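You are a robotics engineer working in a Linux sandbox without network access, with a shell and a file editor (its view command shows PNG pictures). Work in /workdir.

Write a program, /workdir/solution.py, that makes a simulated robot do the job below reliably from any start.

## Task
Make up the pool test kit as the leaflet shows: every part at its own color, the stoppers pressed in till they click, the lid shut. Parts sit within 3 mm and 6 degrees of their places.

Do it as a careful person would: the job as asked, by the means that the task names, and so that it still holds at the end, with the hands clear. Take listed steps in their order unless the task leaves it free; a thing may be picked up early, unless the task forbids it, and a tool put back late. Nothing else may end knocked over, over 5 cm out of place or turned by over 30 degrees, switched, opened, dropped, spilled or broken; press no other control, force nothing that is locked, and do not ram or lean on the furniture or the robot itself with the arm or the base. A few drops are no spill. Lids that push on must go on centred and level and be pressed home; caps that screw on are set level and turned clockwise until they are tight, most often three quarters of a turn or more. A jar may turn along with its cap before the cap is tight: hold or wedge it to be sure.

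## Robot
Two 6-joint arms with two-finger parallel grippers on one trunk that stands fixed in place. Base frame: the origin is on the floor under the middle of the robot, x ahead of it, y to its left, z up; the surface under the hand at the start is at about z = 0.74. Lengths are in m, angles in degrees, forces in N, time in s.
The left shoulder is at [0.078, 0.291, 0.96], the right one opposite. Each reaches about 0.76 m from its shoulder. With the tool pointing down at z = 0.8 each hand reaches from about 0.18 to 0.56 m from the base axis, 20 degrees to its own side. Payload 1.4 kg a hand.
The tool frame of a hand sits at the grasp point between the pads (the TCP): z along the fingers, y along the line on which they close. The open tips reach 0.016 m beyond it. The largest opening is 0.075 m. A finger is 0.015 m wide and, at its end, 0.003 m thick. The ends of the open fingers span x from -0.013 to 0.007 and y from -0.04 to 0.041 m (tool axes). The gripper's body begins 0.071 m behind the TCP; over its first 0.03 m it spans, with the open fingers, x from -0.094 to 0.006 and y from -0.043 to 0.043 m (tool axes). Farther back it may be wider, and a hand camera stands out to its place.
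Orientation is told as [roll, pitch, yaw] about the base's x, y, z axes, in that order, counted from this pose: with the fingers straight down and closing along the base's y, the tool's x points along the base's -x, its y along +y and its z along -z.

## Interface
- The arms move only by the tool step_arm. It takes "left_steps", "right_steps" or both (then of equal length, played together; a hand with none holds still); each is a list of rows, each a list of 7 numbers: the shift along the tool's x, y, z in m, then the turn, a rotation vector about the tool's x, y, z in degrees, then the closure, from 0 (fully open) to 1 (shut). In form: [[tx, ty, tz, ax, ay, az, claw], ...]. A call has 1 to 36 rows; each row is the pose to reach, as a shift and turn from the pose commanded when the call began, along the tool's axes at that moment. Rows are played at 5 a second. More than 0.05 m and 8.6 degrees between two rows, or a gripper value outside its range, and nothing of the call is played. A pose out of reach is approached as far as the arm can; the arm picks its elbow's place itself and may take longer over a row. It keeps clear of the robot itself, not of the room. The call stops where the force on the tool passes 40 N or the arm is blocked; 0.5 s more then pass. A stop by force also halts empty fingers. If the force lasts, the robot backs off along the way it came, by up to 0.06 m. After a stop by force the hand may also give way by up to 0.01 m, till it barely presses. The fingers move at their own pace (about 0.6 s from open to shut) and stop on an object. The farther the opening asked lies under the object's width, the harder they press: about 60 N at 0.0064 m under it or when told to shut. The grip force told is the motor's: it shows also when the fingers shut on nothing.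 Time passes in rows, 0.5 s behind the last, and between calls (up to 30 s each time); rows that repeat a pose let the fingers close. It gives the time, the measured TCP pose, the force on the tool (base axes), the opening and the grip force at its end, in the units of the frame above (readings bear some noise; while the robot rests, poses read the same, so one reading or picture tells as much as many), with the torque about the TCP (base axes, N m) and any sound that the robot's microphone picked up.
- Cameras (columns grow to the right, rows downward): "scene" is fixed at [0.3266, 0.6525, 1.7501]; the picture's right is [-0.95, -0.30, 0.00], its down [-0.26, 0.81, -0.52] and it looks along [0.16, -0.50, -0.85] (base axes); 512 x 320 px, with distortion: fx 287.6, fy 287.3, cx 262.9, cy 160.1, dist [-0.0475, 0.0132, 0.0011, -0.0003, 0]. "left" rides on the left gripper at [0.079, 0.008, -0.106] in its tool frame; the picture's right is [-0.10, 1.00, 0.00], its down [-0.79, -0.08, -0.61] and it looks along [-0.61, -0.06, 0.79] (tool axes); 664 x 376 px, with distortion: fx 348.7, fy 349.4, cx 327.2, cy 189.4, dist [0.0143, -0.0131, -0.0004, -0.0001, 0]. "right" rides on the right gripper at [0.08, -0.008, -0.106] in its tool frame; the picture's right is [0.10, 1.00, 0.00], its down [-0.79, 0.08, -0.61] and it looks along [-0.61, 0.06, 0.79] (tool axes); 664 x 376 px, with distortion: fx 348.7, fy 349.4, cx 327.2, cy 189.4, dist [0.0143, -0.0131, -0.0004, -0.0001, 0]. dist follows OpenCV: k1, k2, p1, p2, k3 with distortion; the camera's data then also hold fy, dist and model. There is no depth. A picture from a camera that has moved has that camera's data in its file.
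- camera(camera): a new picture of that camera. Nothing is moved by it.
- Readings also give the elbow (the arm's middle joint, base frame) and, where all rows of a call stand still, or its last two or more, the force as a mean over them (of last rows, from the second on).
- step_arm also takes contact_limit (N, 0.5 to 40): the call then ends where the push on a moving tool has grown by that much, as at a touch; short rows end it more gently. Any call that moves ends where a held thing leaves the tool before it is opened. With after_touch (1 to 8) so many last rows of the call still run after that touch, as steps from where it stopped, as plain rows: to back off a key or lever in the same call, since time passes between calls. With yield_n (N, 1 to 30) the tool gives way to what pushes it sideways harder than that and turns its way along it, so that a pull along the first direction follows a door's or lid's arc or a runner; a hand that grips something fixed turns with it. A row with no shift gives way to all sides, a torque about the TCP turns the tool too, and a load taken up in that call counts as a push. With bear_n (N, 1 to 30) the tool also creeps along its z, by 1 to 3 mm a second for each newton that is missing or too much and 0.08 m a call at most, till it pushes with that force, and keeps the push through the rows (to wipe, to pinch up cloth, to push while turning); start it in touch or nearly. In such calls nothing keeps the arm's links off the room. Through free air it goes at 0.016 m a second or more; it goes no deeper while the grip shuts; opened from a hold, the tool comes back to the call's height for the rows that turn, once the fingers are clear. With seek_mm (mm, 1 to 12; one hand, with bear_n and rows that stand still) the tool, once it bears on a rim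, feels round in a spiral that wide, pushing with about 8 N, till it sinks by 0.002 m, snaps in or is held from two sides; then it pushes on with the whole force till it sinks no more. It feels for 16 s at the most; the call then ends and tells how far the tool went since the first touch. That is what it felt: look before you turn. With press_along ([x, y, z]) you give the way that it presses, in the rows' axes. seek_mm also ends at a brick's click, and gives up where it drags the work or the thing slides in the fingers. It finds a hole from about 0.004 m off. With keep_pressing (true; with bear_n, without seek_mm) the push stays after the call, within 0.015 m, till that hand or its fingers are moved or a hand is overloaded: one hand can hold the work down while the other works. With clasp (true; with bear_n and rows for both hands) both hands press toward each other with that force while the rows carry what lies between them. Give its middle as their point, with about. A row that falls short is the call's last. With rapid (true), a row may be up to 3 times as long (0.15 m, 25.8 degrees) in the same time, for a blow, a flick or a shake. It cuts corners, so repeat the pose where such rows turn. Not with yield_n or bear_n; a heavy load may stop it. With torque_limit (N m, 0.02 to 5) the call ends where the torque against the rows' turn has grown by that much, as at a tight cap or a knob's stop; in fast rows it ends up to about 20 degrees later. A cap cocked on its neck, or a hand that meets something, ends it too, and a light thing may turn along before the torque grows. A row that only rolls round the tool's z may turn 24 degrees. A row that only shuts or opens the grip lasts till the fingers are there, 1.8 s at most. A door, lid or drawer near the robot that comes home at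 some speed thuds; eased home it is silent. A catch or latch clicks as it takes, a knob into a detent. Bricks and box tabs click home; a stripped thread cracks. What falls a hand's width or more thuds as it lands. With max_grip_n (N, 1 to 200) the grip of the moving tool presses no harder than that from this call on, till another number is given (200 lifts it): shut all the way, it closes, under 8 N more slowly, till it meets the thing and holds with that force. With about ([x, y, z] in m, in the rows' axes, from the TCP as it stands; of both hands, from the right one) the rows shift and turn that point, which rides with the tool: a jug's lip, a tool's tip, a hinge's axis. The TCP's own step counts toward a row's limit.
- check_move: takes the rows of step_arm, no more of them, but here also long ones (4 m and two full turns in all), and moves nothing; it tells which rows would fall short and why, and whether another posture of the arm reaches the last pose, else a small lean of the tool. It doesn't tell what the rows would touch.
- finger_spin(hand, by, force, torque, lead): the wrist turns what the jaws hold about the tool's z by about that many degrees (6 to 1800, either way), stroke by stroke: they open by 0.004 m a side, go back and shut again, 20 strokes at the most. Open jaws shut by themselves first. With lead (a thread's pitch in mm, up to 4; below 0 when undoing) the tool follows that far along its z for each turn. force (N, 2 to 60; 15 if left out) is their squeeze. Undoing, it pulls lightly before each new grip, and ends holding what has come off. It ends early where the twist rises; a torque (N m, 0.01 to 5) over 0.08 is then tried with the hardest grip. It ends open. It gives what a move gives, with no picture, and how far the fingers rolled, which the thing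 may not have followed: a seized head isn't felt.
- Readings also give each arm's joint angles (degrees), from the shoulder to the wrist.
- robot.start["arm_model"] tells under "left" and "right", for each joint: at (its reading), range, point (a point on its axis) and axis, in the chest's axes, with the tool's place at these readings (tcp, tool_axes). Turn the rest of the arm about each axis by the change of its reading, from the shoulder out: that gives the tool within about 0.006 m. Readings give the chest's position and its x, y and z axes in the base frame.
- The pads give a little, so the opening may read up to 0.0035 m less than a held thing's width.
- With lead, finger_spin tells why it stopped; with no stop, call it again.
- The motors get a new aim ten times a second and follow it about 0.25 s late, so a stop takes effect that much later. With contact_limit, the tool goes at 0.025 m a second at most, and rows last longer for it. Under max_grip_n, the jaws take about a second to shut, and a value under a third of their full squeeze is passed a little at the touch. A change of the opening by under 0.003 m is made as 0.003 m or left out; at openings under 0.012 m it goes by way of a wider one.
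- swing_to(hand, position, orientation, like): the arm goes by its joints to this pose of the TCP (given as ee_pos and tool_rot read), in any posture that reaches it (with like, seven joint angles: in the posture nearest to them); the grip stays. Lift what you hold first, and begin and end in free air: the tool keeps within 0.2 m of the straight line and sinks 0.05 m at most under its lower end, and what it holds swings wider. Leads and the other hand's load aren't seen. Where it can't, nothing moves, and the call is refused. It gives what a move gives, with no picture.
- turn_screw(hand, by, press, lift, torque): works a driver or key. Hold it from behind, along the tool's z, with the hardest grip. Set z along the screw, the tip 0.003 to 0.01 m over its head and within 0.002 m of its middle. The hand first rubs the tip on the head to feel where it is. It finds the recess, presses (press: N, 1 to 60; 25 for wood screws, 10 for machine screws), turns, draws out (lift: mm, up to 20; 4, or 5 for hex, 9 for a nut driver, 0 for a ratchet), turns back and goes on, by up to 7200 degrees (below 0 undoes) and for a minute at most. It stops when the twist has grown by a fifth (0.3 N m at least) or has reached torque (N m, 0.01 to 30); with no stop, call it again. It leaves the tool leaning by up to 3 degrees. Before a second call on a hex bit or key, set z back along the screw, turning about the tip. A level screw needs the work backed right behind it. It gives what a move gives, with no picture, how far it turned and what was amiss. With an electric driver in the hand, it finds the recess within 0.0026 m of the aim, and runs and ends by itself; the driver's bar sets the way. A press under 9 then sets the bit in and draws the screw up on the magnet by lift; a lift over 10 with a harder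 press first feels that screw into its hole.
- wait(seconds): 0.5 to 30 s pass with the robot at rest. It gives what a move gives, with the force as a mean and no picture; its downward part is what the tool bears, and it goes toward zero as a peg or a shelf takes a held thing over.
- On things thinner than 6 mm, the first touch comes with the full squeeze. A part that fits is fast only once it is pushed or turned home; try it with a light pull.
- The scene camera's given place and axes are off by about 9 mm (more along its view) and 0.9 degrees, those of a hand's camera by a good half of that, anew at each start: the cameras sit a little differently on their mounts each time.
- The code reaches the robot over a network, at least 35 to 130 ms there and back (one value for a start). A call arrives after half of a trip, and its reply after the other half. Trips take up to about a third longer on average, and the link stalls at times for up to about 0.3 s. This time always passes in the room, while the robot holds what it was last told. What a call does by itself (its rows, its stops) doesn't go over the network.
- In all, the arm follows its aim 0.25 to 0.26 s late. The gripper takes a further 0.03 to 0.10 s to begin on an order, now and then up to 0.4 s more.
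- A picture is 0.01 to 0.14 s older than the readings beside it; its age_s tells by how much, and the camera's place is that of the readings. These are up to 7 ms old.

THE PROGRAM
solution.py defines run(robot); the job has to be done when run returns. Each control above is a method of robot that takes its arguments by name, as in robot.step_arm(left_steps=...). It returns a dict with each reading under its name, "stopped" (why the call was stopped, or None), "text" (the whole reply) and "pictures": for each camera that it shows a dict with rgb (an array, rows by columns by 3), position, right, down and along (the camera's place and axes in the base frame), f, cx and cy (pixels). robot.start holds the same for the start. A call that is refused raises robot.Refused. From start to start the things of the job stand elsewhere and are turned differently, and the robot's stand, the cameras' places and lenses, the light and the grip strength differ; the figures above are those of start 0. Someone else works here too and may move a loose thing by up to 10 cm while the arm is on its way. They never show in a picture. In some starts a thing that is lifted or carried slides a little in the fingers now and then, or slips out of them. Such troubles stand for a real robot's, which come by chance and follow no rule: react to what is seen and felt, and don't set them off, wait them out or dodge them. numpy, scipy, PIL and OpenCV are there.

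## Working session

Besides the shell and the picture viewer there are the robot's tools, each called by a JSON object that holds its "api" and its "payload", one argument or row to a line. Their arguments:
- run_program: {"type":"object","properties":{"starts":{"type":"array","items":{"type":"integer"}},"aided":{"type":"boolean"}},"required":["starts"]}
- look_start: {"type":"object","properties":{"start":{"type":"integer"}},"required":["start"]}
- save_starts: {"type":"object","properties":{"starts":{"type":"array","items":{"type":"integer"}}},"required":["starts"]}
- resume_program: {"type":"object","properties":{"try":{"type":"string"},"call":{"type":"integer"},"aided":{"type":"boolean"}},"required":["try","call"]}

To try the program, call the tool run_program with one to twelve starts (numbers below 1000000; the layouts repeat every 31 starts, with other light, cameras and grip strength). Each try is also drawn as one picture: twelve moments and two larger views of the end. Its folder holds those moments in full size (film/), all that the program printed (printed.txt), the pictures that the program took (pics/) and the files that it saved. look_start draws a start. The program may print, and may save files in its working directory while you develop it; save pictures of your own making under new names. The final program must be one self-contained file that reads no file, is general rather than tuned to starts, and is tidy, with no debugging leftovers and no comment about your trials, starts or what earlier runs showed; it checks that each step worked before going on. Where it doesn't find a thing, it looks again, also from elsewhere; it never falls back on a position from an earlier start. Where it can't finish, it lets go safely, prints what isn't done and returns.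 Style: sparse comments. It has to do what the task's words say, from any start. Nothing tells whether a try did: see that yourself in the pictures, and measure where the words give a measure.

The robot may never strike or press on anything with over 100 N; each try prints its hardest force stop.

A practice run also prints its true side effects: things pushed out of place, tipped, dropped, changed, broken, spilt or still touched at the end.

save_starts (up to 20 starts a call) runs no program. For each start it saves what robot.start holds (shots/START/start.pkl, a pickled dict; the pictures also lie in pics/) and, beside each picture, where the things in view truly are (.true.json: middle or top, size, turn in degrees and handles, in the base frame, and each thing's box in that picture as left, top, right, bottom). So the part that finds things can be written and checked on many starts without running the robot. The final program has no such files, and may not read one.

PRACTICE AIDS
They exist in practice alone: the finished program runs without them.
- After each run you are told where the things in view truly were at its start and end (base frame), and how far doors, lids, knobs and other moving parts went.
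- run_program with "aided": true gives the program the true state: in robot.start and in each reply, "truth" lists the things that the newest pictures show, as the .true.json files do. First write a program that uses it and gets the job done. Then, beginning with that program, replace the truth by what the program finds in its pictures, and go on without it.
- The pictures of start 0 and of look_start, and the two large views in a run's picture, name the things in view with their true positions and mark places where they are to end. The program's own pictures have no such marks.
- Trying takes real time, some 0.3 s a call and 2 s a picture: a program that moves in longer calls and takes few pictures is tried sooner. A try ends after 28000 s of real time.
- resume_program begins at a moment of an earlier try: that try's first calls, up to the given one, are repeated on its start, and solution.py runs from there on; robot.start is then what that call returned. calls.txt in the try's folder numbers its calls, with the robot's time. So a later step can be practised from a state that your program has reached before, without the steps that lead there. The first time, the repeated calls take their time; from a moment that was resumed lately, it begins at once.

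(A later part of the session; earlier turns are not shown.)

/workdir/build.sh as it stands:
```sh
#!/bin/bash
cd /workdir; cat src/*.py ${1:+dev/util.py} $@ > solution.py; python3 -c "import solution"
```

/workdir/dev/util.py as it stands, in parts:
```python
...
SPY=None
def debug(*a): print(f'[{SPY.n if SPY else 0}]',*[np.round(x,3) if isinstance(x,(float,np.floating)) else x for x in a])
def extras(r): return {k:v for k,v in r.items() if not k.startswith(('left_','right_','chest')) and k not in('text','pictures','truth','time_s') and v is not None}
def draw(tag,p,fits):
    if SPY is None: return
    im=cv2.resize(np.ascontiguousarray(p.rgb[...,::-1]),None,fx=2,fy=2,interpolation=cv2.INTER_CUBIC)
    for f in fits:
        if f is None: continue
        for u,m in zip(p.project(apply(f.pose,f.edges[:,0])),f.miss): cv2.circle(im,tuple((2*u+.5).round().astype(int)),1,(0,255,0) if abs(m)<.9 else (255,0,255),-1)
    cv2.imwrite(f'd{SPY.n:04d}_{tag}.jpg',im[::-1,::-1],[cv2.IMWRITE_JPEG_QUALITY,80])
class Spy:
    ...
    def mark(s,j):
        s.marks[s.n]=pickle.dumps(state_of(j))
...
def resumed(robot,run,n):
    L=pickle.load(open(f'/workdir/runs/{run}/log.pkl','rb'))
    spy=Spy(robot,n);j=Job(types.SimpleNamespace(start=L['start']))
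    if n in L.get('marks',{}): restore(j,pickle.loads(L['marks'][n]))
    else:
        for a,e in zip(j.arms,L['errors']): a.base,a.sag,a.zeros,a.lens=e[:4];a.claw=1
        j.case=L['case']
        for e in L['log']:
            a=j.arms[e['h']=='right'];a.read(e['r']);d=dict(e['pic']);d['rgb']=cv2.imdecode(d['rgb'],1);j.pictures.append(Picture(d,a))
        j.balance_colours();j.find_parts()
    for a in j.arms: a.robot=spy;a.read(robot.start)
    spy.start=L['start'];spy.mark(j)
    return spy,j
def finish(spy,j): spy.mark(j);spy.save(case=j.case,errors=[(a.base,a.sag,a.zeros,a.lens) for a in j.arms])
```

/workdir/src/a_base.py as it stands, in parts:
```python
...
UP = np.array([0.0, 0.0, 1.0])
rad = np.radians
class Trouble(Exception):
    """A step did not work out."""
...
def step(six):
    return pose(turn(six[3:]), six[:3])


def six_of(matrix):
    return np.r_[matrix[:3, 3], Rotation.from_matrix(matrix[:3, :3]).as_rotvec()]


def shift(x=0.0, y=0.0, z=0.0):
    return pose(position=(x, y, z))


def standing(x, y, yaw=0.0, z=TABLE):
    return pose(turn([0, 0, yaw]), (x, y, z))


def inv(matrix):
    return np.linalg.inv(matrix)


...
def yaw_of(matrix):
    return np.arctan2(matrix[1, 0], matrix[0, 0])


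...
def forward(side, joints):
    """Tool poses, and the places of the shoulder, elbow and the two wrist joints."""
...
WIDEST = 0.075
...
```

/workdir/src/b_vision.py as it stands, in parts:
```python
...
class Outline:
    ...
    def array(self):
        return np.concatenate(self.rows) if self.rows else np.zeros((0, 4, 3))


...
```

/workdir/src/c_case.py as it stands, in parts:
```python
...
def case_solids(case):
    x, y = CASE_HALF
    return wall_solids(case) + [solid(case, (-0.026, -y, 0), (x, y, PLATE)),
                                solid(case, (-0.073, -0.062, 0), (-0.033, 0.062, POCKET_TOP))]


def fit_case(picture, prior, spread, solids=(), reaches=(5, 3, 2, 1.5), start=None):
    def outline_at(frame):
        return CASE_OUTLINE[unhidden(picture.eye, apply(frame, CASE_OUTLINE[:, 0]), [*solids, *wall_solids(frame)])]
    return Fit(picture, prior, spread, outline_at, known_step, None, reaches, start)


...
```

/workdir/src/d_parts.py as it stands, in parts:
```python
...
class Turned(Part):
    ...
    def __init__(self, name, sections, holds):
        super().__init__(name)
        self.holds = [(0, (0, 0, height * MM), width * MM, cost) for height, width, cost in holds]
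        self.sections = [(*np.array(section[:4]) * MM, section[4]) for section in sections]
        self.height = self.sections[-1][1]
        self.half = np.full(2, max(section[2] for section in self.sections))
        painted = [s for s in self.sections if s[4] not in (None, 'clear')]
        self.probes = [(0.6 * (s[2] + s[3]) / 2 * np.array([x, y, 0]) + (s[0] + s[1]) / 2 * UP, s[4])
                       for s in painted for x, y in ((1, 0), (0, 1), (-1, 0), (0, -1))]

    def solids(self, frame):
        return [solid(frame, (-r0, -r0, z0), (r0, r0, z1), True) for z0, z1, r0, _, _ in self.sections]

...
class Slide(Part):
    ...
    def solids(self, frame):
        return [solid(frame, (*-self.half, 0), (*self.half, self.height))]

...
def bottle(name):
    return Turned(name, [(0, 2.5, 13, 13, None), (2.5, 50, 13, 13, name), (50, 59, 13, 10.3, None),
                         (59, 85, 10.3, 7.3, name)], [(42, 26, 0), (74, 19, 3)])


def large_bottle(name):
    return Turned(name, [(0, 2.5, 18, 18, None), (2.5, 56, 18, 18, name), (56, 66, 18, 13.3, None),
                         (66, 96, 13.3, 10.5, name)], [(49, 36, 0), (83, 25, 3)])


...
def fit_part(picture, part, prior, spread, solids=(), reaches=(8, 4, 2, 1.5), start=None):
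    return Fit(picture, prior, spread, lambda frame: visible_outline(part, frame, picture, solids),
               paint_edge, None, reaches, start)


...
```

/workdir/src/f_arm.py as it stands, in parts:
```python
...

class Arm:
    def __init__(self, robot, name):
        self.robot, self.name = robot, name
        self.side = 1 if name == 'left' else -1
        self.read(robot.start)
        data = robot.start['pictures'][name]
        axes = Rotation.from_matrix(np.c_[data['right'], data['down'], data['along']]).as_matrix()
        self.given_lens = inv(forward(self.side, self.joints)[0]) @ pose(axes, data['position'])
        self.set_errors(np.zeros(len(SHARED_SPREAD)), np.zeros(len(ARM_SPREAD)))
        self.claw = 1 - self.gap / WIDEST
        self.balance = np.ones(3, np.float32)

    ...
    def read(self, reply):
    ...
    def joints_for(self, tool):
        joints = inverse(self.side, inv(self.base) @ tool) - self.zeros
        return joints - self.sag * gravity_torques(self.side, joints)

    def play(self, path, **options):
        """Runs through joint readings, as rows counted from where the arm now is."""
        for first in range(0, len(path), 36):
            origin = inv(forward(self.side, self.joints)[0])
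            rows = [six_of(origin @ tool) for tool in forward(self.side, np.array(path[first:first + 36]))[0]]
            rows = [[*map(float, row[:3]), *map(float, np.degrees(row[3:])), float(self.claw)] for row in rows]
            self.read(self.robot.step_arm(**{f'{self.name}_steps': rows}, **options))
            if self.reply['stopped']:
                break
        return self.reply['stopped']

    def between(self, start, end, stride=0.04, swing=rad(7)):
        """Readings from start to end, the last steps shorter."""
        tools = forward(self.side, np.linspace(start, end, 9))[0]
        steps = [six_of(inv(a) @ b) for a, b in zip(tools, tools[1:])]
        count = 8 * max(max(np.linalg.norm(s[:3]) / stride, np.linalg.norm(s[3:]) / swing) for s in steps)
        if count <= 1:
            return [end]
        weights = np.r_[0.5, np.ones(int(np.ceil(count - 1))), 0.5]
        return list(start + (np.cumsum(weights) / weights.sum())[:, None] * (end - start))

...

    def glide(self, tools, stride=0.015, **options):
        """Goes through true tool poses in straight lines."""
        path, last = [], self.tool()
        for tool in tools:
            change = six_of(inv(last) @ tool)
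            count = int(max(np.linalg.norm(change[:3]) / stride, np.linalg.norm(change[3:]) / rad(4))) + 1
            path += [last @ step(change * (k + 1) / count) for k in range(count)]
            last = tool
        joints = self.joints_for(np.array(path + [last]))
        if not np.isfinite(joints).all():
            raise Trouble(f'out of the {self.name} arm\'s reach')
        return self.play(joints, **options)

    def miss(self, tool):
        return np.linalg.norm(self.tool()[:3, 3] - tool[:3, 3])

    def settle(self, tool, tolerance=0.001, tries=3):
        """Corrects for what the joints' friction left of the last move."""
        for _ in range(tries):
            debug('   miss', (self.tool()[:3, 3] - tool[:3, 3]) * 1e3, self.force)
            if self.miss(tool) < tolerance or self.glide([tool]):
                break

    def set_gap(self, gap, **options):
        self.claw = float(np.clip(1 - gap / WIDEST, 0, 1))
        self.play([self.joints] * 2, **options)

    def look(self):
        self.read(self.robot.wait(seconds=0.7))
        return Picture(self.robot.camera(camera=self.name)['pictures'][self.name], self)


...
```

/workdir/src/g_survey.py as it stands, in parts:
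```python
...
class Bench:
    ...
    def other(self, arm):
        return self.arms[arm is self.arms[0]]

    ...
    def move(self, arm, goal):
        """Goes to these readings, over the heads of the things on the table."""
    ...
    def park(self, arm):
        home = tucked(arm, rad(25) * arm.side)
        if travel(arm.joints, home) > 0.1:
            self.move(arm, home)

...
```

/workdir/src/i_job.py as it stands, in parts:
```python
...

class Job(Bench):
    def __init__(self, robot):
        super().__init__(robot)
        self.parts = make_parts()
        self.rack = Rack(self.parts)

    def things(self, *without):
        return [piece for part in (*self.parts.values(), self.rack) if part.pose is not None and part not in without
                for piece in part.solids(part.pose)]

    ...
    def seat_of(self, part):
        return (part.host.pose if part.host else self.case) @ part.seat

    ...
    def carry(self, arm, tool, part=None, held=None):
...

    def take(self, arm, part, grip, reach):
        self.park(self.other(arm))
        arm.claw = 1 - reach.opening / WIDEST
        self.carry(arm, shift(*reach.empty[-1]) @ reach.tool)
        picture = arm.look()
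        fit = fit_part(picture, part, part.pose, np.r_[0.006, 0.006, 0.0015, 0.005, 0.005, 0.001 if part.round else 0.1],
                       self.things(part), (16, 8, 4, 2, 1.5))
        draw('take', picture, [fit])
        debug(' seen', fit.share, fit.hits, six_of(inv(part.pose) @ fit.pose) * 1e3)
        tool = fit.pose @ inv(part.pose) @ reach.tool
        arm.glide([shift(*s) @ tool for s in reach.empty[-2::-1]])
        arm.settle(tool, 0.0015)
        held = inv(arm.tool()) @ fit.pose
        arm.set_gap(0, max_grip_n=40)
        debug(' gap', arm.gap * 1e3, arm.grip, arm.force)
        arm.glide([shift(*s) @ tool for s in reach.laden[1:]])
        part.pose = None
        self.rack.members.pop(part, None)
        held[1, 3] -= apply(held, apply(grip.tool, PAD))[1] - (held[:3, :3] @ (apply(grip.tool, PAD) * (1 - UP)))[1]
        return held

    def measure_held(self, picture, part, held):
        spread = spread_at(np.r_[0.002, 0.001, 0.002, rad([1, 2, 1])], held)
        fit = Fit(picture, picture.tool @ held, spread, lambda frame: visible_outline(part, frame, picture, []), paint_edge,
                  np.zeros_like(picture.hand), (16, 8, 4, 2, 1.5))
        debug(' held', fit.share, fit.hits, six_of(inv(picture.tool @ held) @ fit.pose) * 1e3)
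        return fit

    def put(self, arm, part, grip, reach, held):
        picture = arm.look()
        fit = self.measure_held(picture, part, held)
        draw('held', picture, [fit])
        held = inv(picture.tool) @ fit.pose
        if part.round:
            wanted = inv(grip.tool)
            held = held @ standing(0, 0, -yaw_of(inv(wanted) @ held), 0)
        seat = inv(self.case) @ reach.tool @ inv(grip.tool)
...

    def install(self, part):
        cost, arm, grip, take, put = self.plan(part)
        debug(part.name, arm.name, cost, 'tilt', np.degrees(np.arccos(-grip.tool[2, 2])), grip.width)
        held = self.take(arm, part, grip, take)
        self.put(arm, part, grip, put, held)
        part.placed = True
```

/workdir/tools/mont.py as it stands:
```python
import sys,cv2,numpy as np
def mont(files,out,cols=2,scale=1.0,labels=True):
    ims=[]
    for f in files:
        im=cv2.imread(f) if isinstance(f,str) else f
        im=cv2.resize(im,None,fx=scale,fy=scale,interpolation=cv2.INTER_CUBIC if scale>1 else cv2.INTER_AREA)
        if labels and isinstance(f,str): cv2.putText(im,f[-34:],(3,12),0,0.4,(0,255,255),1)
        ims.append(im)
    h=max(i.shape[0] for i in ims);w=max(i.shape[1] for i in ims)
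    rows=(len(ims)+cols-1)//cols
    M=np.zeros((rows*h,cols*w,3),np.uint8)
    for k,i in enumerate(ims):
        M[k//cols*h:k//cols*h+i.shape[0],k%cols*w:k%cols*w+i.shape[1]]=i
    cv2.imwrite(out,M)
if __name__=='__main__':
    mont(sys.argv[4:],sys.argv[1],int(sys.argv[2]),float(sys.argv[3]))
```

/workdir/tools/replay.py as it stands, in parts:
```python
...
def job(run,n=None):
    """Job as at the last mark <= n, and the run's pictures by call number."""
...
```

```bash
cd /workdir
python3 - <<'EOF'
p='/workdir/src/f_arm.py';s=open(p).read()
a=s.index('    def play(self');b=s.index('    def between(')
s=s[:a]+'''    def reading(self):
        return forward(self.side, self.joints)[0]

    def send(self, aims, **options):
        """Commands these poses, which are told as the readings are, one a row."""
        for first in range(0, len(aims), 36):
            rows = [six_of(inv(self.aim) @ aim) for aim in aims[first:first + 36]]
            rows = [[*map(float, row[:3]), *map(float, np.degrees(row[3:])), float(self.claw)] for row in rows]
            self.read(self.robot.step_arm(**{f'{self.name}_steps': rows}, **options))
            self.aim = self.reading() if self.reply['stopped'] else aims[first + len(rows) - 1]
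            if self.reply['stopped']:
                break
        return self.reply['stopped']

    def play(self, path, touching=False, **options):
        """Runs through joint readings. In free air, part of what is missed is made up for in the next move."""
        stopped = self.send(forward(self.side, np.array(path))[0], **options)
        if not touching:
            self.aim = self.reading() @ step(np.clip(0.6 * six_of(inv(self.reading()) @ self.aim), -CHANCE_MISS, CHANCE_MISS))
        return stopped

'''+s[b:]
s=s.replace('''        self.claw = 1 - self.gap / WIDEST
''','''        self.claw, self.aim = 1 - self.gap / WIDEST, self.reading()
''')
s=s.replace('''

class Arm:''','''CHANCE_MISS = np.r_[[0.002] * 3, [rad(0.3)] * 3]
STIFFNESS = 270.0


class Arm:''',1)
a=s.index('    def glide(');b=s.index('    def look(')
s=s[:a]+'''    def glide(self, tools, stride=0.015, **options):
        """Goes through true tool poses in straight lines."""
        joints = self.joints_for(np.array(in_steps([self.tool(), *tools], stride)))
        if not np.isfinite(joints).all():
            raise Trouble(f'out of the {self.name} arm\\'s reach')
        return self.play(joints, **options)

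    def miss(self, tool):
        return tool[:3, 3] - self.tool()[:3, 3]

    def settle(self, tool, tolerance, tries=3):
        """Corrects for what the joints' friction left of the last move."""
        for _ in range(tries):
            debug('   miss', self.miss(tool) * 1e3)
            if np.linalg.norm(self.miss(tool) * [1, 1, 0.6]) < tolerance or self.glide([tool]):
                break

    def push(self, force, way=-UP):
        """Bears on what the tool touches by aiming beyond it; with no force, the push ends."""
        return self.send(in_steps([self.aim, shift(*way * force / STIFFNESS) @ self.reading()], 0.012))

    def seek(self, force, width):
        """Feels for the hole under the held part."""
        self.send([self.aim] * 3, bear_n=force, seek_mm=width, press_along=[float(v) for v in -self.tool()[2, :3]])
        self.aim = shift(z=-max(self.force[2], 0) / STIFFNESS) @ self.reading()

    def set_gap(self, gap, **options):
        self.claw = float(np.clip(1 - gap / WIDEST, 0, 1))
        self.send([self.aim] * 2, **options)

'''+s[b:]
s=s.replace('''class Arm:''','''def in_steps(poses, stride):
    """Short steps along the straight lines through the poses, with a rest at the end."""
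    steps = []
    for start, end in zip(poses, poses[1:]):
        change = six_of(inv(start) @ end)
        count = int(max(np.linalg.norm(change[:3]) / stride, np.linalg.norm(change[3:]) / rad(4))) + 1
        steps += [start @ step(change * (k + 1) / count) for k in range(count)]
    return steps + steps[-1:]


class Arm:''',1)
open(p,'w').write(s)
p='/workdir/src/d_parts.py';s=open(p).read()
s=s.replace('''[(0, 2.5, 13, 13, None), (2.5, 50, 13, 13, name), (50, 59, 13, 10.3, None),
                         (59, 85, 10.3, 7.3, name)]''','''[(0, 6, 13, 13, None), (6, 50, 13, 13, name), (50, 59, 13, 10.3, None),
                         (59, 71, 10.4, 10.4, name), (71, 83, 10.4, 8.3, name), (83, 85, 8.3, 7.3, name)]''')
s=s.replace('''[(0, 2.5, 18, 18, None), (2.5, 56, 18, 18, name), (56, 66, 18, 13.3, None),
                         (66, 96, 13.3, 10.5, name)]''','''[(0, 6, 18, 18, None), (6, 56, 18, 18, name), (56, 66, 18, 13.3, None),
                         (66, 80, 13.4, 13.4, name), (80, 94, 13.4, 11, name), (94, 96, 11, 10, name)]''')
s=s.replace("if s[4] not in (None, 'clear')]","if s[4] not in (None, 'clear') and s[1] - s[0] > 0.005]")
open(p,'w').write(s)
p='/workdir/src/i_job.py';s=open(p).read()
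a=s.index('    def take(self');b=s.index('    def measure_held(')
s=s[:a]+'''    def take(self, arm, part, grip, reach):
        self.park(self.other(arm))
        arm.claw = 1 - reach.opening / WIDEST
        self.carry(arm, shift(*reach.empty[-1]) @ reach.tool)
        picture = arm.look()
        lean = 0.04 if part in self.rack.members else 0.005
        fit = fit_part(picture, part, part.pose, np.r_[0.006, 0.006, 0.0015, lean, lean, 0.001 if part.round else 0.1],
                       self.things(part), (16, 8, 4, 2, 1.5))
        draw('take', picture, [fit])
        debug(' seen', fit.share, fit.hits, six_of(inv(part.pose) @ fit.pose) * 1e3)
        tool = fit.pose @ inv(part.pose) @ reach.tool
        arm.glide([shift(*s) @ tool for s in reach.empty[-2::-1]])
        arm.settle(tool, 0.002)
        arm.set_gap(0, max_grip_n=40)
        debug(' gap', arm.gap * 1e3, arm.grip, arm.force)
        held = inv(arm.tool()) @ fit.pose
        arm.glide([shift(*s) @ tool for s in reach.laden[1:]])
        part.pose = None
        self.rack.members.pop(part, None)
        held = centred(part, grip, held)
        return held

'''+s[b:]
s=s.replace('''class Job(''','''def centred(part, grip, held):
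    """The part's pose in the tool once the fingers have shut on it."""
    planned = inv(grip.tool)
    if part.round:
        held = held @ standing(0, 0, -yaw_of(grip.tool @ held), 0)
    return step(six_of(held @ grip.tool) * [1, 0, 1, 0, 1, 0]) @ planned


class Job(''')
a=s.index('    def put(self');b=s.index('    def install(')
s=s[:a]+'''    def sight_seat(self, picture, part, held):
        """Where the part's host or the case is, as this picture shows it."""
        hidden = self.things(part.host) + part.solids(picture.tool @ held)
        rings = fit_case(picture, self.case, np.r_[[0.004] * 3, [0.01] * 3], hidden + self.things(), (16, 8, 4, 2, 1.5))
        debug(' case', rings.share, rings.hits, six_of(inv(self.case) @ rings.pose) * 1e3)
        if not part.host:
            return rings.pose, [rings]
        prior = rings.pose @ part.host.seat
        host = fit_part(picture, part.host, prior, np.r_[0.002, 0.002, 0.001, 0.015, 0.015, 0.001 if part.host.round else 0.01],
                        hidden + case_solids(self.case))
        debug(' host', host.share, host.hits, six_of(inv(prior) @ host.pose) * 1e3)
        return host.pose, [rings, host]

    def put(self, arm, part, grip, reach, held):
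        base = part.host.pose if part.host else self.case
        seat = inv(base) @ reach.tool @ inv(grip.tool)
        picture = arm.look()
        fit = self.measure_held(picture, part, held)
        draw('held', picture, [fit])
        tool = base @ seat @ inv(inv(picture.tool) @ fit.pose)
        self.carry(arm, shift(*reach.laden[-1]) @ tool, part, held)
        arm.glide([shift(*s) @ tool for s in reach.laden[-2:0:-1] if s[2] > part.depth + 0.02] + [shift(z=part.depth + 0.02) @ tool])
        for height in (0.005, 0.003):
            picture = arm.look()
            fit = self.measure_held(picture, part, held)
            base, fits = self.sight_seat(picture, part, inv(picture.tool) @ fit.pose)
            draw('put', picture, [fit, *fits])
            debug(' rel', six_of(inv(base @ seat) @ fit.pose) * 1e3)
            tool = base @ seat @ inv(inv(picture.tool) @ fit.pose)
            arm.glide([shift(z=part.depth + height) @ tool])
            arm.settle(shift(z=part.depth + height) @ tool, 0.001)
        arm.glide([shift(z=-0.008) @ tool], 0.006, touching=True)
        debug(' down', arm.miss(tool) * 1e3, arm.force, extras(arm.reply))
        if -arm.miss(tool)[2] > 0.7 * part.depth:
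            draw('stuck', arm.look(), [])
            arm.seek(6, 4)
            debug(' seek', arm.miss(tool) * 1e3, arm.force, extras(arm.reply))
        if 'stopper' in part.name:
            for force in (5, 10, 15, 20, 25, 30):
                arm.push(force)
                debug(' push', force, arm.miss(tool) * 1e3, arm.force, extras(arm.reply))
                if 'click' in arm.reply['text']:
                    break
        arm.push(0)
        debug(' ease', arm.miss(tool) * 1e3, arm.force)
        draw('in', arm.look(), [])
        arm.set_gap(reach.opening)
        debug(' open', arm.miss(tool) * 1e3, arm.force, arm.gap)
        tool = arm.tool()
        arm.glide([shift(*s) @ tool for s in reach.empty[1:]])
        debug(' left', arm.miss(shift(*reach.empty[-1]) @ tool) * 1e3)
        part.pose = self.seat_of(part)
        picture = arm.look()
        base, fits = self.sight_seat(picture, part, inv(picture.tool) @ part.pose)
        fit = fit_part(picture, part, base @ seat, np.r_[[0.003] * 3, 0.03, 0.03, 0.001], self.things(part) + case_solids(self.case))
        draw('done', picture, [fit, *fits])
        debug(' done', fit.share, fit.hits, six_of(inv(base @ seat) @ fit.pose) * 1e3)
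        for t in arm.reply.get('truth') or SPY.log[-1]['truth'] or []:
            if part.name in t['name']: debug(t)

'''+s[b:]
open(p,'w').write(s)
p='/workdir/dev/util.py';s=open(p).read()
s=s.replace("k not in('text'","'allow' not in k and k not in('text'")
s=s.replace("    for a in j.arms: a.robot=spy;a.read(robot.start)\n","    for a in j.arms:\n        a.robot=spy;a.read(robot.start)\n        if n not in L.get('marks',{}): a.aim=a.reading()\n")
open(p,'w').write(s)
EOF
tail -1 runs/010_start7/calls.txt
cat > dev/x2.py <<'EOF'
def run(robot):
    spy,j=resumed(robot,'010_start7',int(open('/workdir/runs/010_start7/calls.txt').readlines()[-1].split()[0]))
    try:
        for n in ('brown','stirrer','tube','teal stopper','block','yellow slide','red slide','yellow stopper','red stopper'):
            j.install(j.parts[n]);spy.mark(j)
    finally: finish(spy,j)
EOF
./build.sh dev/x2.py
```

```text
86 168.5 s step_arm
```

{"api": "resume_program", "payload": {
  "try": "010_start7",
  "call": 86,
  "aided": true
}}

```text
start 7: the program ran to its end; ended at 584 s after 270 calls; force stops 4, the hardest at 45 N; side effects: none; picture: runs/016_start7/film.png
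truly, at the start (base frame, m): green reagent bottle middle [0.375, 0.271, 0.782], turned 36.0 degrees; red reagent bottle middle [0.479, 0.391, 0.782], turned -131.0 degrees; purple reagent bottle middle [0.233, 0.064, 0.782], turned 138.0 degrees; yellow reagent bottle middle [0.57, 0.088, 0.782], turned 130.0 degrees; black reagent bottle middle [0.475, 0.241, 0.782], turned 168.0 degrees; pink reagent bottle middle [0.412, 0.183, 0.782], turned 125.0 degrees; orange reagent bottle middle [0.265, 0.328, 0.782], turned 95.0 degrees; large brown reagent bottle middle [0.54, -0.239, 0.788], turned -9.0 degrees; large white reagent bottle middle [0.613, -0.195, 0.788], turned -77.0 degrees; twin comparator block middle [0.423, -0.488, 0.78], turned -167.0 degrees; red color slide middle [0.425, -0.357, 0.79], turned -85.0 degrees; yellow color slide middle [0.42, -0.307, 0.79], turned -85.0 degrees; sample tube middle [0.294, -0.236, 0.778], turned 166.0 degrees; stirrer middle [0.431, -0.406, 0.792], turned -85.0 degrees; red stopper middle [0.331, -0.358, 0.751], turned 102.0 degrees; yellow stopper middle [0.282, -0.361, 0.751], turned 82.0 degrees
truly, at the end (base frame, m): green reagent bottle middle [0.375, 0.271, 0.782], turned 36.0 degrees; red reagent bottle middle [0.479, 0.391, 0.782], turned -131.0 degrees; purple reagent bottle middle [0.233, 0.064, 0.782], turned 138.0 degrees; yellow reagent bottle middle [0.57, 0.088, 0.782], turned 130.0 degrees; black reagent bottle middle [0.475, 0.241, 0.782], turned 168.0 degrees; blue reagent bottle middle [0.223, 0.118, 0.782], turned -22.0 degrees; pink reagent bottle middle [0.412, 0.183, 0.782], turned 125.0 degrees; orange reagent bottle middle [0.265, 0.328, 0.782], turned 95.0 degrees; large brown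 reagent bottle middle [0.442, -0.092, 0.792], turned 21.0 degrees; large white reagent bottle middle [0.613, -0.195, 0.788], turned -77.0 degrees; twin comparator block middle [0.337, -0.03, 0.784], turned -89.0 degrees; red color slide middle [0.337, -0.015, 0.796], turned -89.0 degrees; yellow color slide middle [0.337, -0.044, 0.796], turned -89.0 degrees; sample tube middle [0.39, -0.093, 0.782], turned 162.0 degrees; red stopper middle [0.336, 0.01, 0.827], turned -146.0 degrees; test kit case middle [0.392, -0.028, 0.762], turned -89.0 degrees
 ]
[323] {'name': 'yellow stopper', 'centre': [0.337, -0.068, 0.827], 'size': [0.024, 0.024, 0.022], 'yaw': -162.0, 'tilt': 0, 'foot_top_z': [0.816, 0.838]}
[323] red stopper right 2.235 tilt 0.0 0.024
[326]  seen 0.969 31 [ 1.44 -0.73 -0.7  -0.02 -0.26 -0.  ]
[327]    miss [-1.58 -2.28 -1.27]
[328]    miss [-0.58 -1.84 -0.72]
[329]  gap 22.8 38.6 [-0.5  0.4  0.3]
[332]  held 0.757 28 [ 2.34  0.35 -1.74  1.33 -8.22  0.25]
[336]  held 0.703 26 [  2.25   0.53  -1.71   3.97 -10.57   0.34]
[336]  case 0.988 160 [-1.03 -2.21  0.55 -3.16  1.89 10.82]
[336]  host 0.763 100 [ 0.32 -0.06 -1.53  1.67 -5.26 -5.65]
[336]  rel [  2.85  -1.95  31.38   1.32 -14.8   -9.11]
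[337]    miss [ 0.89 -0.08 -0.3 ]
[339]  held 0.784 29 [  2.21   0.55  -1.57   2.58 -12.15   0.39]
[339]  case 0.982 167 [-0.78 -2.4   0.26 -5.46 -0.27  9.58]
[339]  host 0.759 88 [ 0.3  -0.03 -1.39 -0.72 -2.71 -4.54]
[339]  rel [-0.11  1.29 13.52 -2.43 -5.51 -0.89]
[340]    miss [ 1.24  1.18 -0.04]
[341]    miss [ 1.24  1.13 -0.09]
[342]    miss [-0.02  0.13 -0.46]
[343]  down [-0.95 -1.19  0.33] [0.5 0.  3.7] {'stops so far': '3, the hardest at 45 N'}
[344]  push 5 [-1.64 -0.83  0.72] [-0.6  0.2  8.3] {'stops so far': '3, the hardest at 45 N'}
[345]  push 10 [-2.   -0.83  2.47] [ 0.9  2.8 15.5] {'stops so far': '3, the hardest at 45 N'}
[346]  push 15 [-1.54 -1.15  4.41] [-0.7  1.5 22.3] {'heard': 'snap', 'stops so far': '3, the hardest at 45 N'}
[347]  push 20 [-0.81 -0.6   7.  ] [-2.7  1.1 29.3] {'stops so far': '3, the hardest at 45 N'}
[348]  push 25 [ 0.71  0.58 15.14] [-6.3 -2.4 33.7] {'stops so far': '3, the hardest at 45 N'}
[349]  push 30 [3.2  1.69 3.67] [1.5 1.9 4. ] {'stopped': 'stopped in row 2 (right hand): the force on the tool passed its limit at 42 N (the readings are from after the stop); the commanded pose is now the measured one', 'stops so far': '4, the hardest at 45 N', 'stopped in row 2 (right hand)': 'the force on the tool passed its limit at 42 N (the readings are from after the stop); the commanded pose is now the measured one'}
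[350]  ease [3.16 1.13 4.63] [-0.3  0.9  5.5]
[353]  open [ 1.03 -0.89 11.01] [0.2 0.9 0.9] 0.034
[354]  left [-1.85  0.04 17.45]
[356]  case 1.0 159 [-0.25 -4.69  0.72 -2.38 -0.23 12.19]
[356]  host 0.772 95 [ 0.62  1.18 -0.75 -5.5  -0.2   2.21]
[356]  done 0.471 16 [-0.91  0.26  4.23  4.85  3.82 -0.  ]
[356] {'name': 'red stopper', 'centre': [0.336, 0.01, 0.827], 'size': [0.024, 0.024, 0.022], 'yaw': -146.0, 'tilt': 0, 'foot_top_z': [0.816, 0.838]}
```

```bash
cd /workdir/runs/016_start7 && sed -n '17,175p' printed.txt | grep -v "   miss" | sed "s/'stops so far[^}]*//; s/'stopped in row.*//; s/'size[^]]*\], //; s/  */ /g" | cut -c1-170; ls *.jpg | tr '\n' ' '
```

```text
[86] brown right 0.038 tilt 30.0 0.036
[89] seen 0.583 77 [ 1.44 3.25 0.64 0.55 1.72 -0. ]
[92] gap 34.7 37.8 [0.8 0.9 1.8]
[95] held 0.508 60 [-3.04 0.04 1.51 -5.51 30.04 0.26]
[99] held 0.466 55 [-1.98 -0.09 0.91 -5.73 32.49 0.16]
[99] case 0.962 203 [-1.66 0.46 -0.65 -1.64 1.67 1.9 ]
[99] rel [ 2.25 -3.46 47.17 -8.62 -7.01 -2.33]
[103] held 0.474 55 [-3.13 0.03 0.66 -0.73 51.34 0.02]
[103] case 0.975 234 [-1.56 0.76 -0.56 -1.22 2.23 1.09]
[103] rel [-1.23 -0.04 29.76 4.63 20.45 5.05]
[108] down [-1.44 0.07 -2.45] [0.7 0.6 6.3] {}
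[109] ease [-0.88 -0.46 -3.08] [ 1. 0.9 -0.7]
[112] open [-1.17 0.09 -3.09] [ 2. 0.7 -0.5] 0.046
[113] left [-2.55 -1.68 -1.62]
[115] case 1.0 218 [-1.14 -0.93 -0.34 -0.82 2.13 -2.04]
[115] done 0.646 64 [ 4.41 0.97 0.07 5.59 40.52 0. ]
[115] {'name': 'large brown reagent bottle', 'centre': [0.442, -0.09, 0.792], 'yaw': 20.0, 'tilt': 0, 'foot_top_z': [0.744, 0.84]}
[115] stirrer right 0.049 tilt 15.0 0.014
[118] seen 0.486 36 [ 1.21 0.16 -0.87 7.92 -4.4 -0. ]
[121] gap 12.8 36.2 [ 1.7 -0.9 -0.5]
[124] held 0.79 79 [ 3.82 0.58 -0.13 4.18 -20.73 0.2 ]
[128] held 0.81 81 [ 2.09 0.27 0.75 -3.32 -18.41 0.56]
[128] case 0.993 282 [-1.12 0.79 0.17 -1.89 2.46 1.66]
[128] rel [-0.04 -2.39 50.3 -7.3 -6.07 -5.22]
[134] held 0.72 72 [ 0. -0.13 0.4 -8.62 13.21 0.61]
[134] case 0.996 277 [-1.05 0.7 0.13 -1.7 2.98 1.68]
[134] rel [-3.68 -0.91 28.96 -7.34 36.51 1.56]
[139] down [-1.12 -0.43 1.74] [-0.9 0. 3.3] {}
[140] ease [-1.19 -0.02 1.06] [ 0.5 0.9 -1. ]
[143] open [-0.97 -0.39 1.11] [1.1 1.1 0.5] 0.024
[144] left [2.19 1.12 2.03]
[146] case 1.0 278 [-0.12 -0.57 0.5 -0.95 1.25 -2.14]
[146] done 0.722 52 [ 1.73 0.23 -1.09 -0.15 -1.24 0. ]
[146] {'name': 'stirrer', 'centre': [0.391, -0.14, 0.79], 'yaw': -42.0, 'tilt': 0, 'foot_top_z': [0.744, 0.836]}
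[146] tube right 0.15 tilt 15.0 0.025
[149] seen 0.31 36 [ 3.38 2.25 0.75 -0.98 0.67 0. ]
[152] gap 24.0 38.0 [-0.4 -0.6 -0.8]
[155] held 0.585 69 [-2.98 0.44 2.66 -1.22 43.52 0.62]
[159] held 0.636 75 [-4.15 0.49 1.61 1.63 76.83 0.42]
[159] case 0.991 229 [-1.05 0.49 -0.3 -2.03 1.57 1.63]
[159] rel [ 1.07 -0.63 47.75 6.56 25.08 1.56]
[162] held 0.636 75 [-2.35 0.35 1.59 0.32 51.35 0.39]
[162] case 0.987 232 [-1.2 0.61 -0.24 -2.44 2.5 1.06]
[162] rel [ 1.55 -0.93 31.13 -6.61 -21.31 4.01]
[165] down [-0.97 -1.38 -1.52] [-0.2 -0.6 5.5] {}
[166] ease [-0.97 -1.84 -2.4 ] [1.6 0.8 0.8]
[169] open [-0.75 -2.11 -2.41] [ 0. -0.6 -0.1] 0.035
[170] left [0.49 0.26 3.34]
[172] case 1.0 248 [-1.03 0.89 0.66 -1.19 -0.02 0.88]
[172] done 0.616 53 [ 1.8 0.89 3.65 10.65 16.4 -0. ]
[172] {'name': 'sample tube', 'centre': [0.39, -0.09, 0.782], 'yaw': 154.0, 'tilt': 0, 'foot_top_z': [0.744, 0.82]}
[172] teal stopper right 2.054 tilt 5.0 0.024
[175] seen 0.8 28 [ 1.69 -2.3 1.21 -0.33 0.36 -0. ]
[177] gap 24.1 38.7 [0.4 0.1 0.5]
[180] held 0.703 26 [ -1.27 0.24 2.1 3.38 -14.15 0.09]
[184] held 0.432 16 [-0.62 0.44 0.63 0.42 -3.51 0.3 ]
[184] case 0.991 219 [-0.7 0.81 0.05 -2.39 1.23 1.74]
[184] host 0.532 41 [ 1.75 2.08 0.78 0.23 14.53 -0. ]
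[184] rel [-2.83 -1.39 27.9 -4.96 -5.18 0.53]
[189] held 0.405 15 [-0.36 0.5 0.29 1. -6.3 0.32]
[189] case 0.995 217 [-0.54 0.9 0.13 -1.62 2.66 0.5 ]
[189] host 0.603 44 [ 1.73 1.9 1.1 -1.42 14.92 -0. ]
[189] rel [-0.48 0.63 12. -1.42 -3.61 0.28]
[194] down [-3.82 -1.75 -6.4 ] [3.1 1.1 7.7] {}
[197] seek [-2.69 -1.53 -5.06] [-1.1 -0.4 9.3] {'the right tool went since the first touch': [-0.0005, 0.0002, -0.0006]}
[198] push 5 [ 9.65 6.04 -6.81] [-4.6 -2.9 1.7] {}
[199] push 10 [10.67 7.46 -5.92] [ 3.3 2.5 10.9] {}
[200] push 15 [11.75 7.48 -4.26] [ 1.5 0.1 19.2] {}
[201] push 20 [4.97 1.14 4.22] [ 1.4 0.7 24.4] {}
[202] push 25 [-5.23 -5.38 12.47] [-2.2 -1.7 31.4] {}
[203] push 30 [-5.41 -6.93 3.98] [ 0. -0.2 2.2] {'stopped': 
[204] ease [-9.83 -9.65 4.48] [0. 0.4 3.1]
[207] open [-8.79 -9.08 7.81] [-1.9 -1.6 1.8] 0.034
[208] left [-0.56 0.66 16.24]
[210] case 0.991 226 [-0.28 -0.32 0.68 -2.92 0.93 -0.99]
[210] host 0.525 32 [ 1.94 2.14 0.64 -0.29 14.2 -0. ]
[210] done 0.697 23 [-4.9 -0.17 4.18 4.1 -3.2 0. ]
[210] block right 0.453 tilt 15.0 0.028
[213] seen 0.94 218 [-2.88 -0.46 -2.88 0.31 3.24 0.5 ]
[216] gap 27.9 34.6 [-1.5 1.1 0.7]
[219] held 0.384 89 [ 0.68 -0.61 0.62 -3.84 -11.52 -0.36]
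[223] held 0.884 205 [-1.36 -0.83 1.37 -5.04 8.06 2.7 ]
[223] case 1.0 185 [ 0.43 -0.86 0.16 -2.52 2.47 -1.04]
[223] rel [-0.51 0.02 39.18 10.37 9.57 5.56]
[229] held 0.879 204 [-1.36 -0.93 1.36 -6.28 7.77 2.85]
[229] case 0.995 182 [ 1.15 -1.51 0.11 -2.51 2.95 -2.98]
[229] rel [-0.26 -0.64 23.05 -2.4 -2. 3.54]
[233] down [-0.93 -3.12 2.14] [ 0.4 -0.1 1.4] {}
[234] ease [-0.31 -3.51 1.97] [-1.3 -1.4 -2. ]
[237] open [-1.15 -3.8 1.8 ] [ 0.2 -1.7 -0.1] 0.038
[238] left [-0.7 -0.8 0.56]
[240] case 0.995 183 [ 1.26 -1.88 0.43 -1.83 1.38 -4.31]
[240] done 0.827 186 [ 0.78 0.77 0.47 -4.79 -3.44 0.08]
[240] {'name': 'twin comparator block', 'centre': [0.338, -0.026, 0.784], 'yaw': -90.0, 'tilt': 0, 'foot_top_z': [0.744, 0.824]}
[240] yellow slide right 2.859 tilt 0.0 0.004
[243] seen 1.0 85 [ 2.29 2.57 -0.1 38.1 -0.09 -37.17]
[246] gap 3.2 35.0 [2.8 0.3 0. ]
[249] held 0.825 94 [-1.17 -1.08 -0.52 -5.44 7.98 43.52]
[253] held 0.746 85 [-0.96 -0.73 -0.37 -2.17 6.81 29.76]
[253] case 1.0 224 [ 0.03 -0.81 0.39 -4.3 0.5 0.68]
[253] host 0.798 154 [ 0.07 0.72 -0.62 -3.55 -3.86 5.03]
[253] rel [ -0.11 1.12 88.65 15.43 10.18 -19.39]
[256] held 0.772 88 [-0.86 -0.73 -0.33 -1.45 4.52 30.9 ]
[256] case 1.0 223 [-0.01 -0.49 0.42 -4.1 1.01 1.37]
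[256] host 0.847 149 [ 0. 0.69 -0.63 -3.03 -3.38 1.54]
[256] rel [ 1.21 0.12 72.69 5.52 -4.7 -3.98]
[258] down [-0.35 -0.28 5.59] [0.6 0.1 0.5] {}
[259] ease [-0.15 -0.03 5.51] [-0.5 -0.5 -0.7]
[262] open [-0.23 -0.01 6.25] [ 1.1 0.5 -0.3] 0.014
[263] left [0.36 1.11 4.51]
[265] case 1.0 215 [ 0.59 -1.42 0.87 -3.4 1.33 -3.02]
[265] host 0.898 158 [-0.02 0.83 -0.82 -3.38 -6.88 -3.42]
[265] done 0.865 32 [ 2.16 0.08 -0.98 1.89 17.66 -0.01]
[265] red slide right 2.887 tilt 0.0 0.004
[268] seen 0.776 66 [ 1.22 -0.98 -0.18 48.48 6.79 -2.64]
[271] gap 3.1 34.4 [-2. 0.5 0.1]
[274] held 0.789 90 [ 0.32 -1.02 -0.39 -5.06 -4.94 39.87]
[278] held 0.728 83 [ 0.36 -0.95 -0.4 -6.19 -3.37 25.36]
d0089_take.jpg d0095_held.jpg d0099_put.jpg d0103_put.jpg d0111_in.jpg d0115_done.jpg d0118_take.jpg d0124_held.jpg d0128_put.jpg d0134_put.jpg d0142_in.jpg d0146_done.jpg d0149_take.jpg d0155_held.jpg d0159_put.jpg d0162_put.jpg d0168_in.jpg d0172_done.jpg d0175_take.jpg d0180_held.jpg d0184_put.jpg d0189_put.jpg d0196_stuck.jpg d0206_in.jpg d0210_done.jpg d0213_take.jpg d0219_held.jpg d0223_put.jpg d0229_put.jpg d0236_in.jpg d0240_done.jpg d0243_take.jpg d0249_held.jpg d0253_put.jpg d0256_put.jpg d0261_in.jpg d0265_done.jpg d0268_take.jpg d0274_held.jpg d0278_put.jpg d0281_put.jpg d0288_in.jpg d0292_done.jpg d0295_take.jpg d0301_held.jpg d0305_put.jpg d0308_put.jpg d0319_in.jpg d0323_done.jpg d0326_take.jpg d0332_held.jpg d0336_put.jpg d0339_put.jpg d0352_in.jpg d0356_done.jpg 
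```

```bash
cd /workdir/runs/016_start7 && grep -E "^\[(28[2-9]|29[0-2]|31[0-9]|32[0-3])\]" printed.txt | grep -v "   miss" | sed "s/'stops so far[^}]*//; s/'stopped in row.*//; s/'size[^]]*\], //; s/  */ /g" | cut -c1-150; rm -f ../../v/m.png; python3 ../../tools/mont.py ../../v/m.png 2 0.62 d0189_put.jpg d0196_stuck.jpg d0210_done.jpg d0229_put.jpg d0281_put.jpg d0356_done.jpg
```

```text
[285] down [-0.01 -0.76 5.7 ] [0.5 0.5 0.9] {}
[286] ease [ 0.33 -1.05 5.43] [-2. -2.5 0.2]
[289] open [ 0. -1.41 5.48] [-0.3 -0.3 0.4] 0.014
[290] left [ 0.04 -0.07 4.64]
[292] case 1.0 192 [-0.02 -0.5 0.96 -4.28 -0.09 0.86]
[292] host 0.786 136 [-0.19 0.71 -0.93 -1.75 -0.21 -3.06]
[292] done 0.881 37 [ 1.45 -0.48 -0.83 -10.42 11.63 -0.01]
[292] yellow stopper right 2.26 tilt 0.0 0.024
[310] down [-0.36 -0.93 1.26] [0.9 1.3 4. ] {}
[311] push 5 [-0.26 -1.38 2.65] [-0.9 -1.4 11.2] {}
[312] push 10 [-0.67 -0.39 4.79] [-0.9 1. 18.5] {'heard': 'snap', }
[313] push 15 [ 0.14 -0.31 6.91] [-2.8 1.3 29.1] {}
[314] push 20 [ 1.88 1.29 12.97] [-7.3 -0.7 35.4] {}
[315] push 25 [4.01 2.26 3.54] [0.2 2.2 5.7] {'stopped': 
[316] push 30 [7.04 4.72 2.98] [1.8 4.4 6.1] {'stopped': 
[317] ease [6.86 4.52 3.07] [-0.2 2.6 5.9]
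[320] open [2.47 1.57 7.28] [0.2 1.4 2.5] 0.034
[321] left [-3.05 1.12 14.93]
[323] case 1.0 165 [ 0.19 -3.3 1.13 -4.28 0.52 8.29]
[323] host 0.886 171 [-0.05 0.33 -0.79 -1.85 -2.24 -3.43]
[323] done 0.515 17 [-0.74 -0.64 0.22 -2.27 -6.48 -0. ]
[323] {'name': 'yellow stopper', 'centre': [0.337, -0.068, 0.827], 'yaw': -162.0, 'tilt': 0, 'foot_top_z': [0.816, 0.838]}
[323] red stopper right 2.235 tilt 0.0 0.024
```

View /workdir/v/m.png

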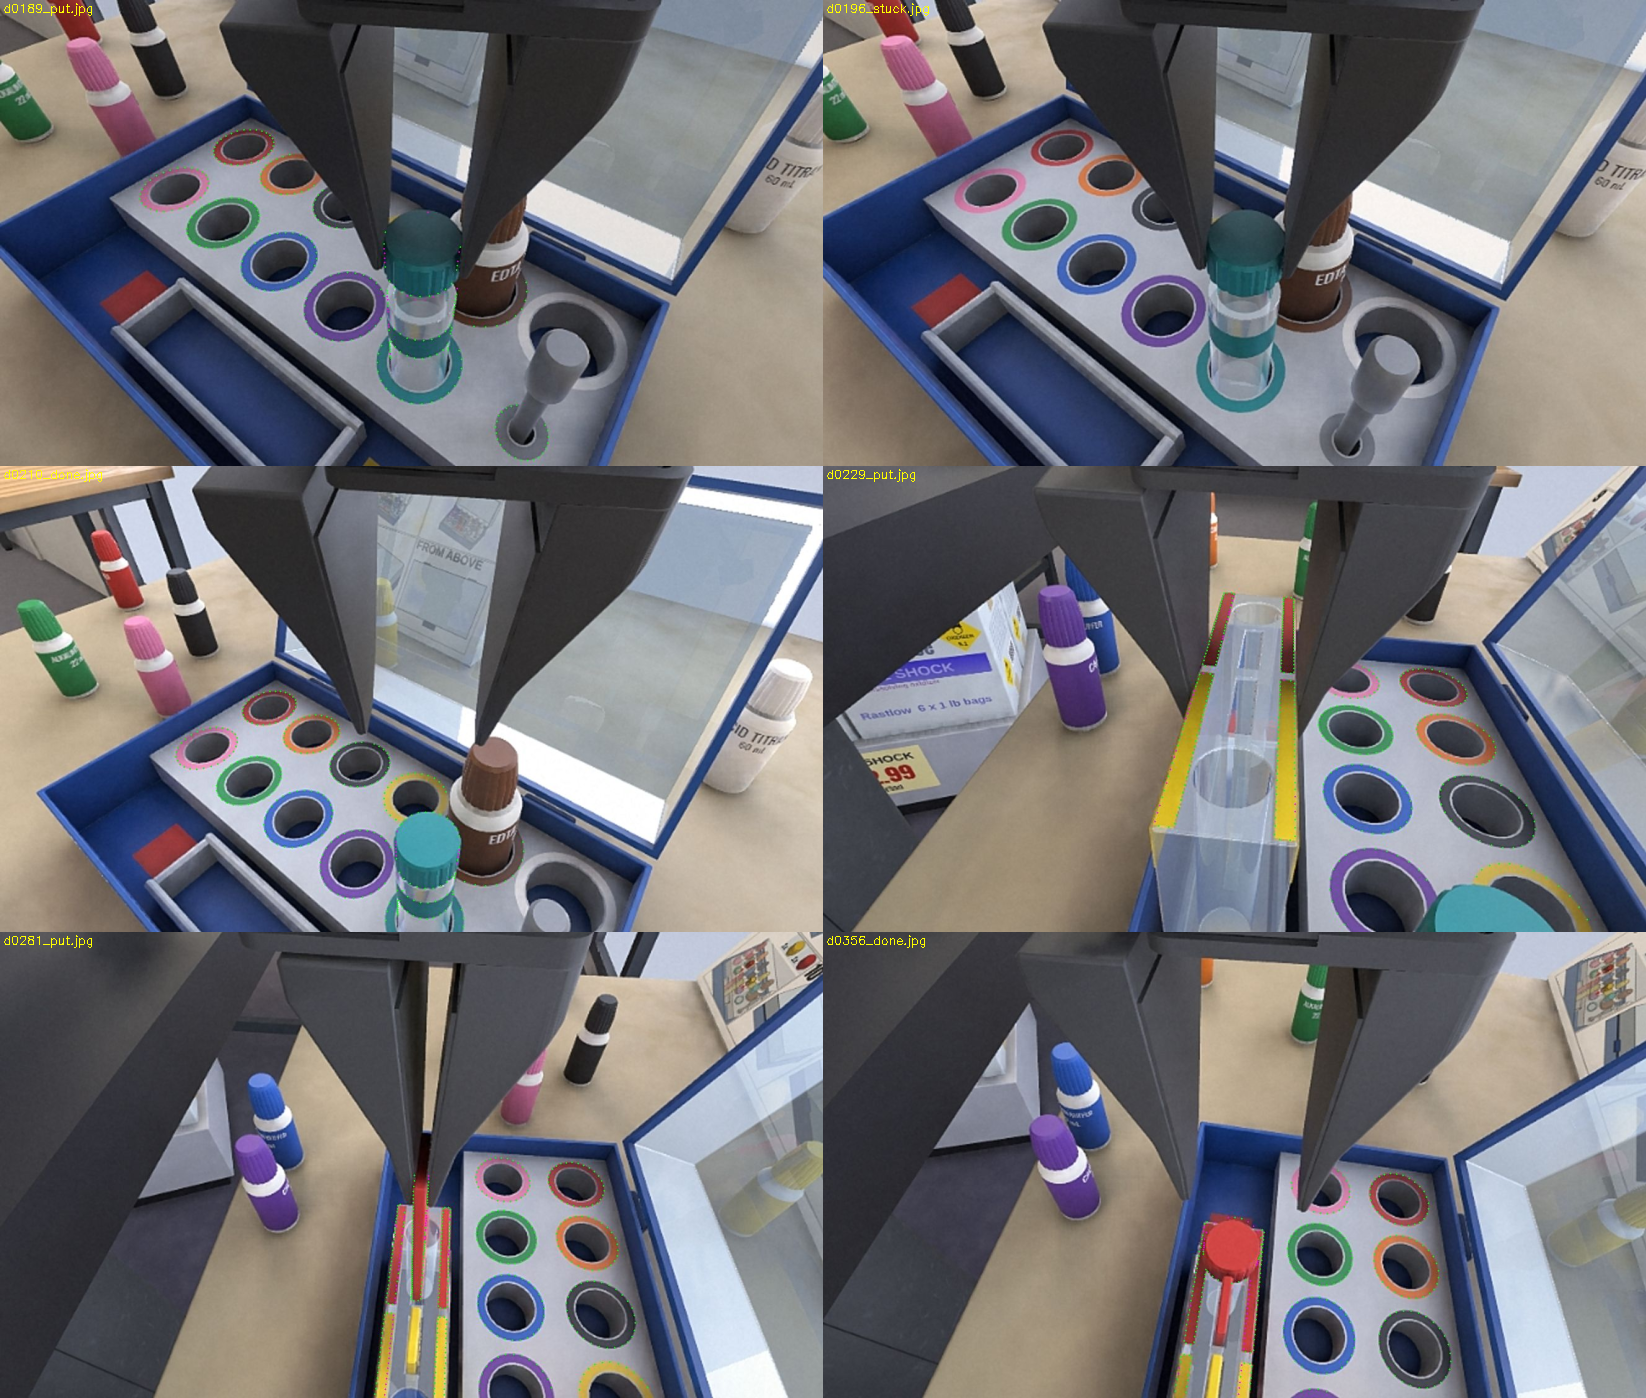

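```bash
cd /workdir/tools && rm -f ../v/m.png && python3 pr.py 016_start7 89:brown 89:white 118:stirrer 149:tube "175:teal stopper" "326:red stopper" > /dev/null; python3 -c "
from replay import *
j,p,L=job('016_start7')
for n in (175,210,356): print([t for t in p[n].truth if 'teal' in t['name']])
print([t for t in p[356].truth if 'case' in t['name'] or 'lid' in t['name']])
print({k:v for k,v in L['truth'].items() if 'slide' in k})"
```

```text
[]
[]
[]
[{'name': 'red color slide', 'centre': [0.337, -0.015, 0.796], 'size': [0.022, 0.004, 0.088], 'yaw': -89.0, 'tilt': 0, 'foot_top_z': [0.752, 0.84]}, {'name': 'yellow color slide', 'centre': [0.337, -0.044, 0.796], 'size': [0.022, 0.004, 0.088], 'yaw': -89.0, 'tilt': 0, 'foot_top_z': [0.752, 0.84]}]
{'red color slide': {'name': 'red color slide', 'centre': [0.337, -0.015, 0.796], 'size': [0.022, 0.004, 0.088], 'yaw': -89.0, 'tilt': 0, 'foot_top_z': [0.752, 0.84]}, 'yellow color slide': {'name': 'yellow color slide', 'centre': [0.337, -0.044, 0.796], 'size': [0.022, 0.004, 0.088], 'yaw': -89.0, 'tilt': 0, 'foot_top_z': [0.752, 0.84]}}
```

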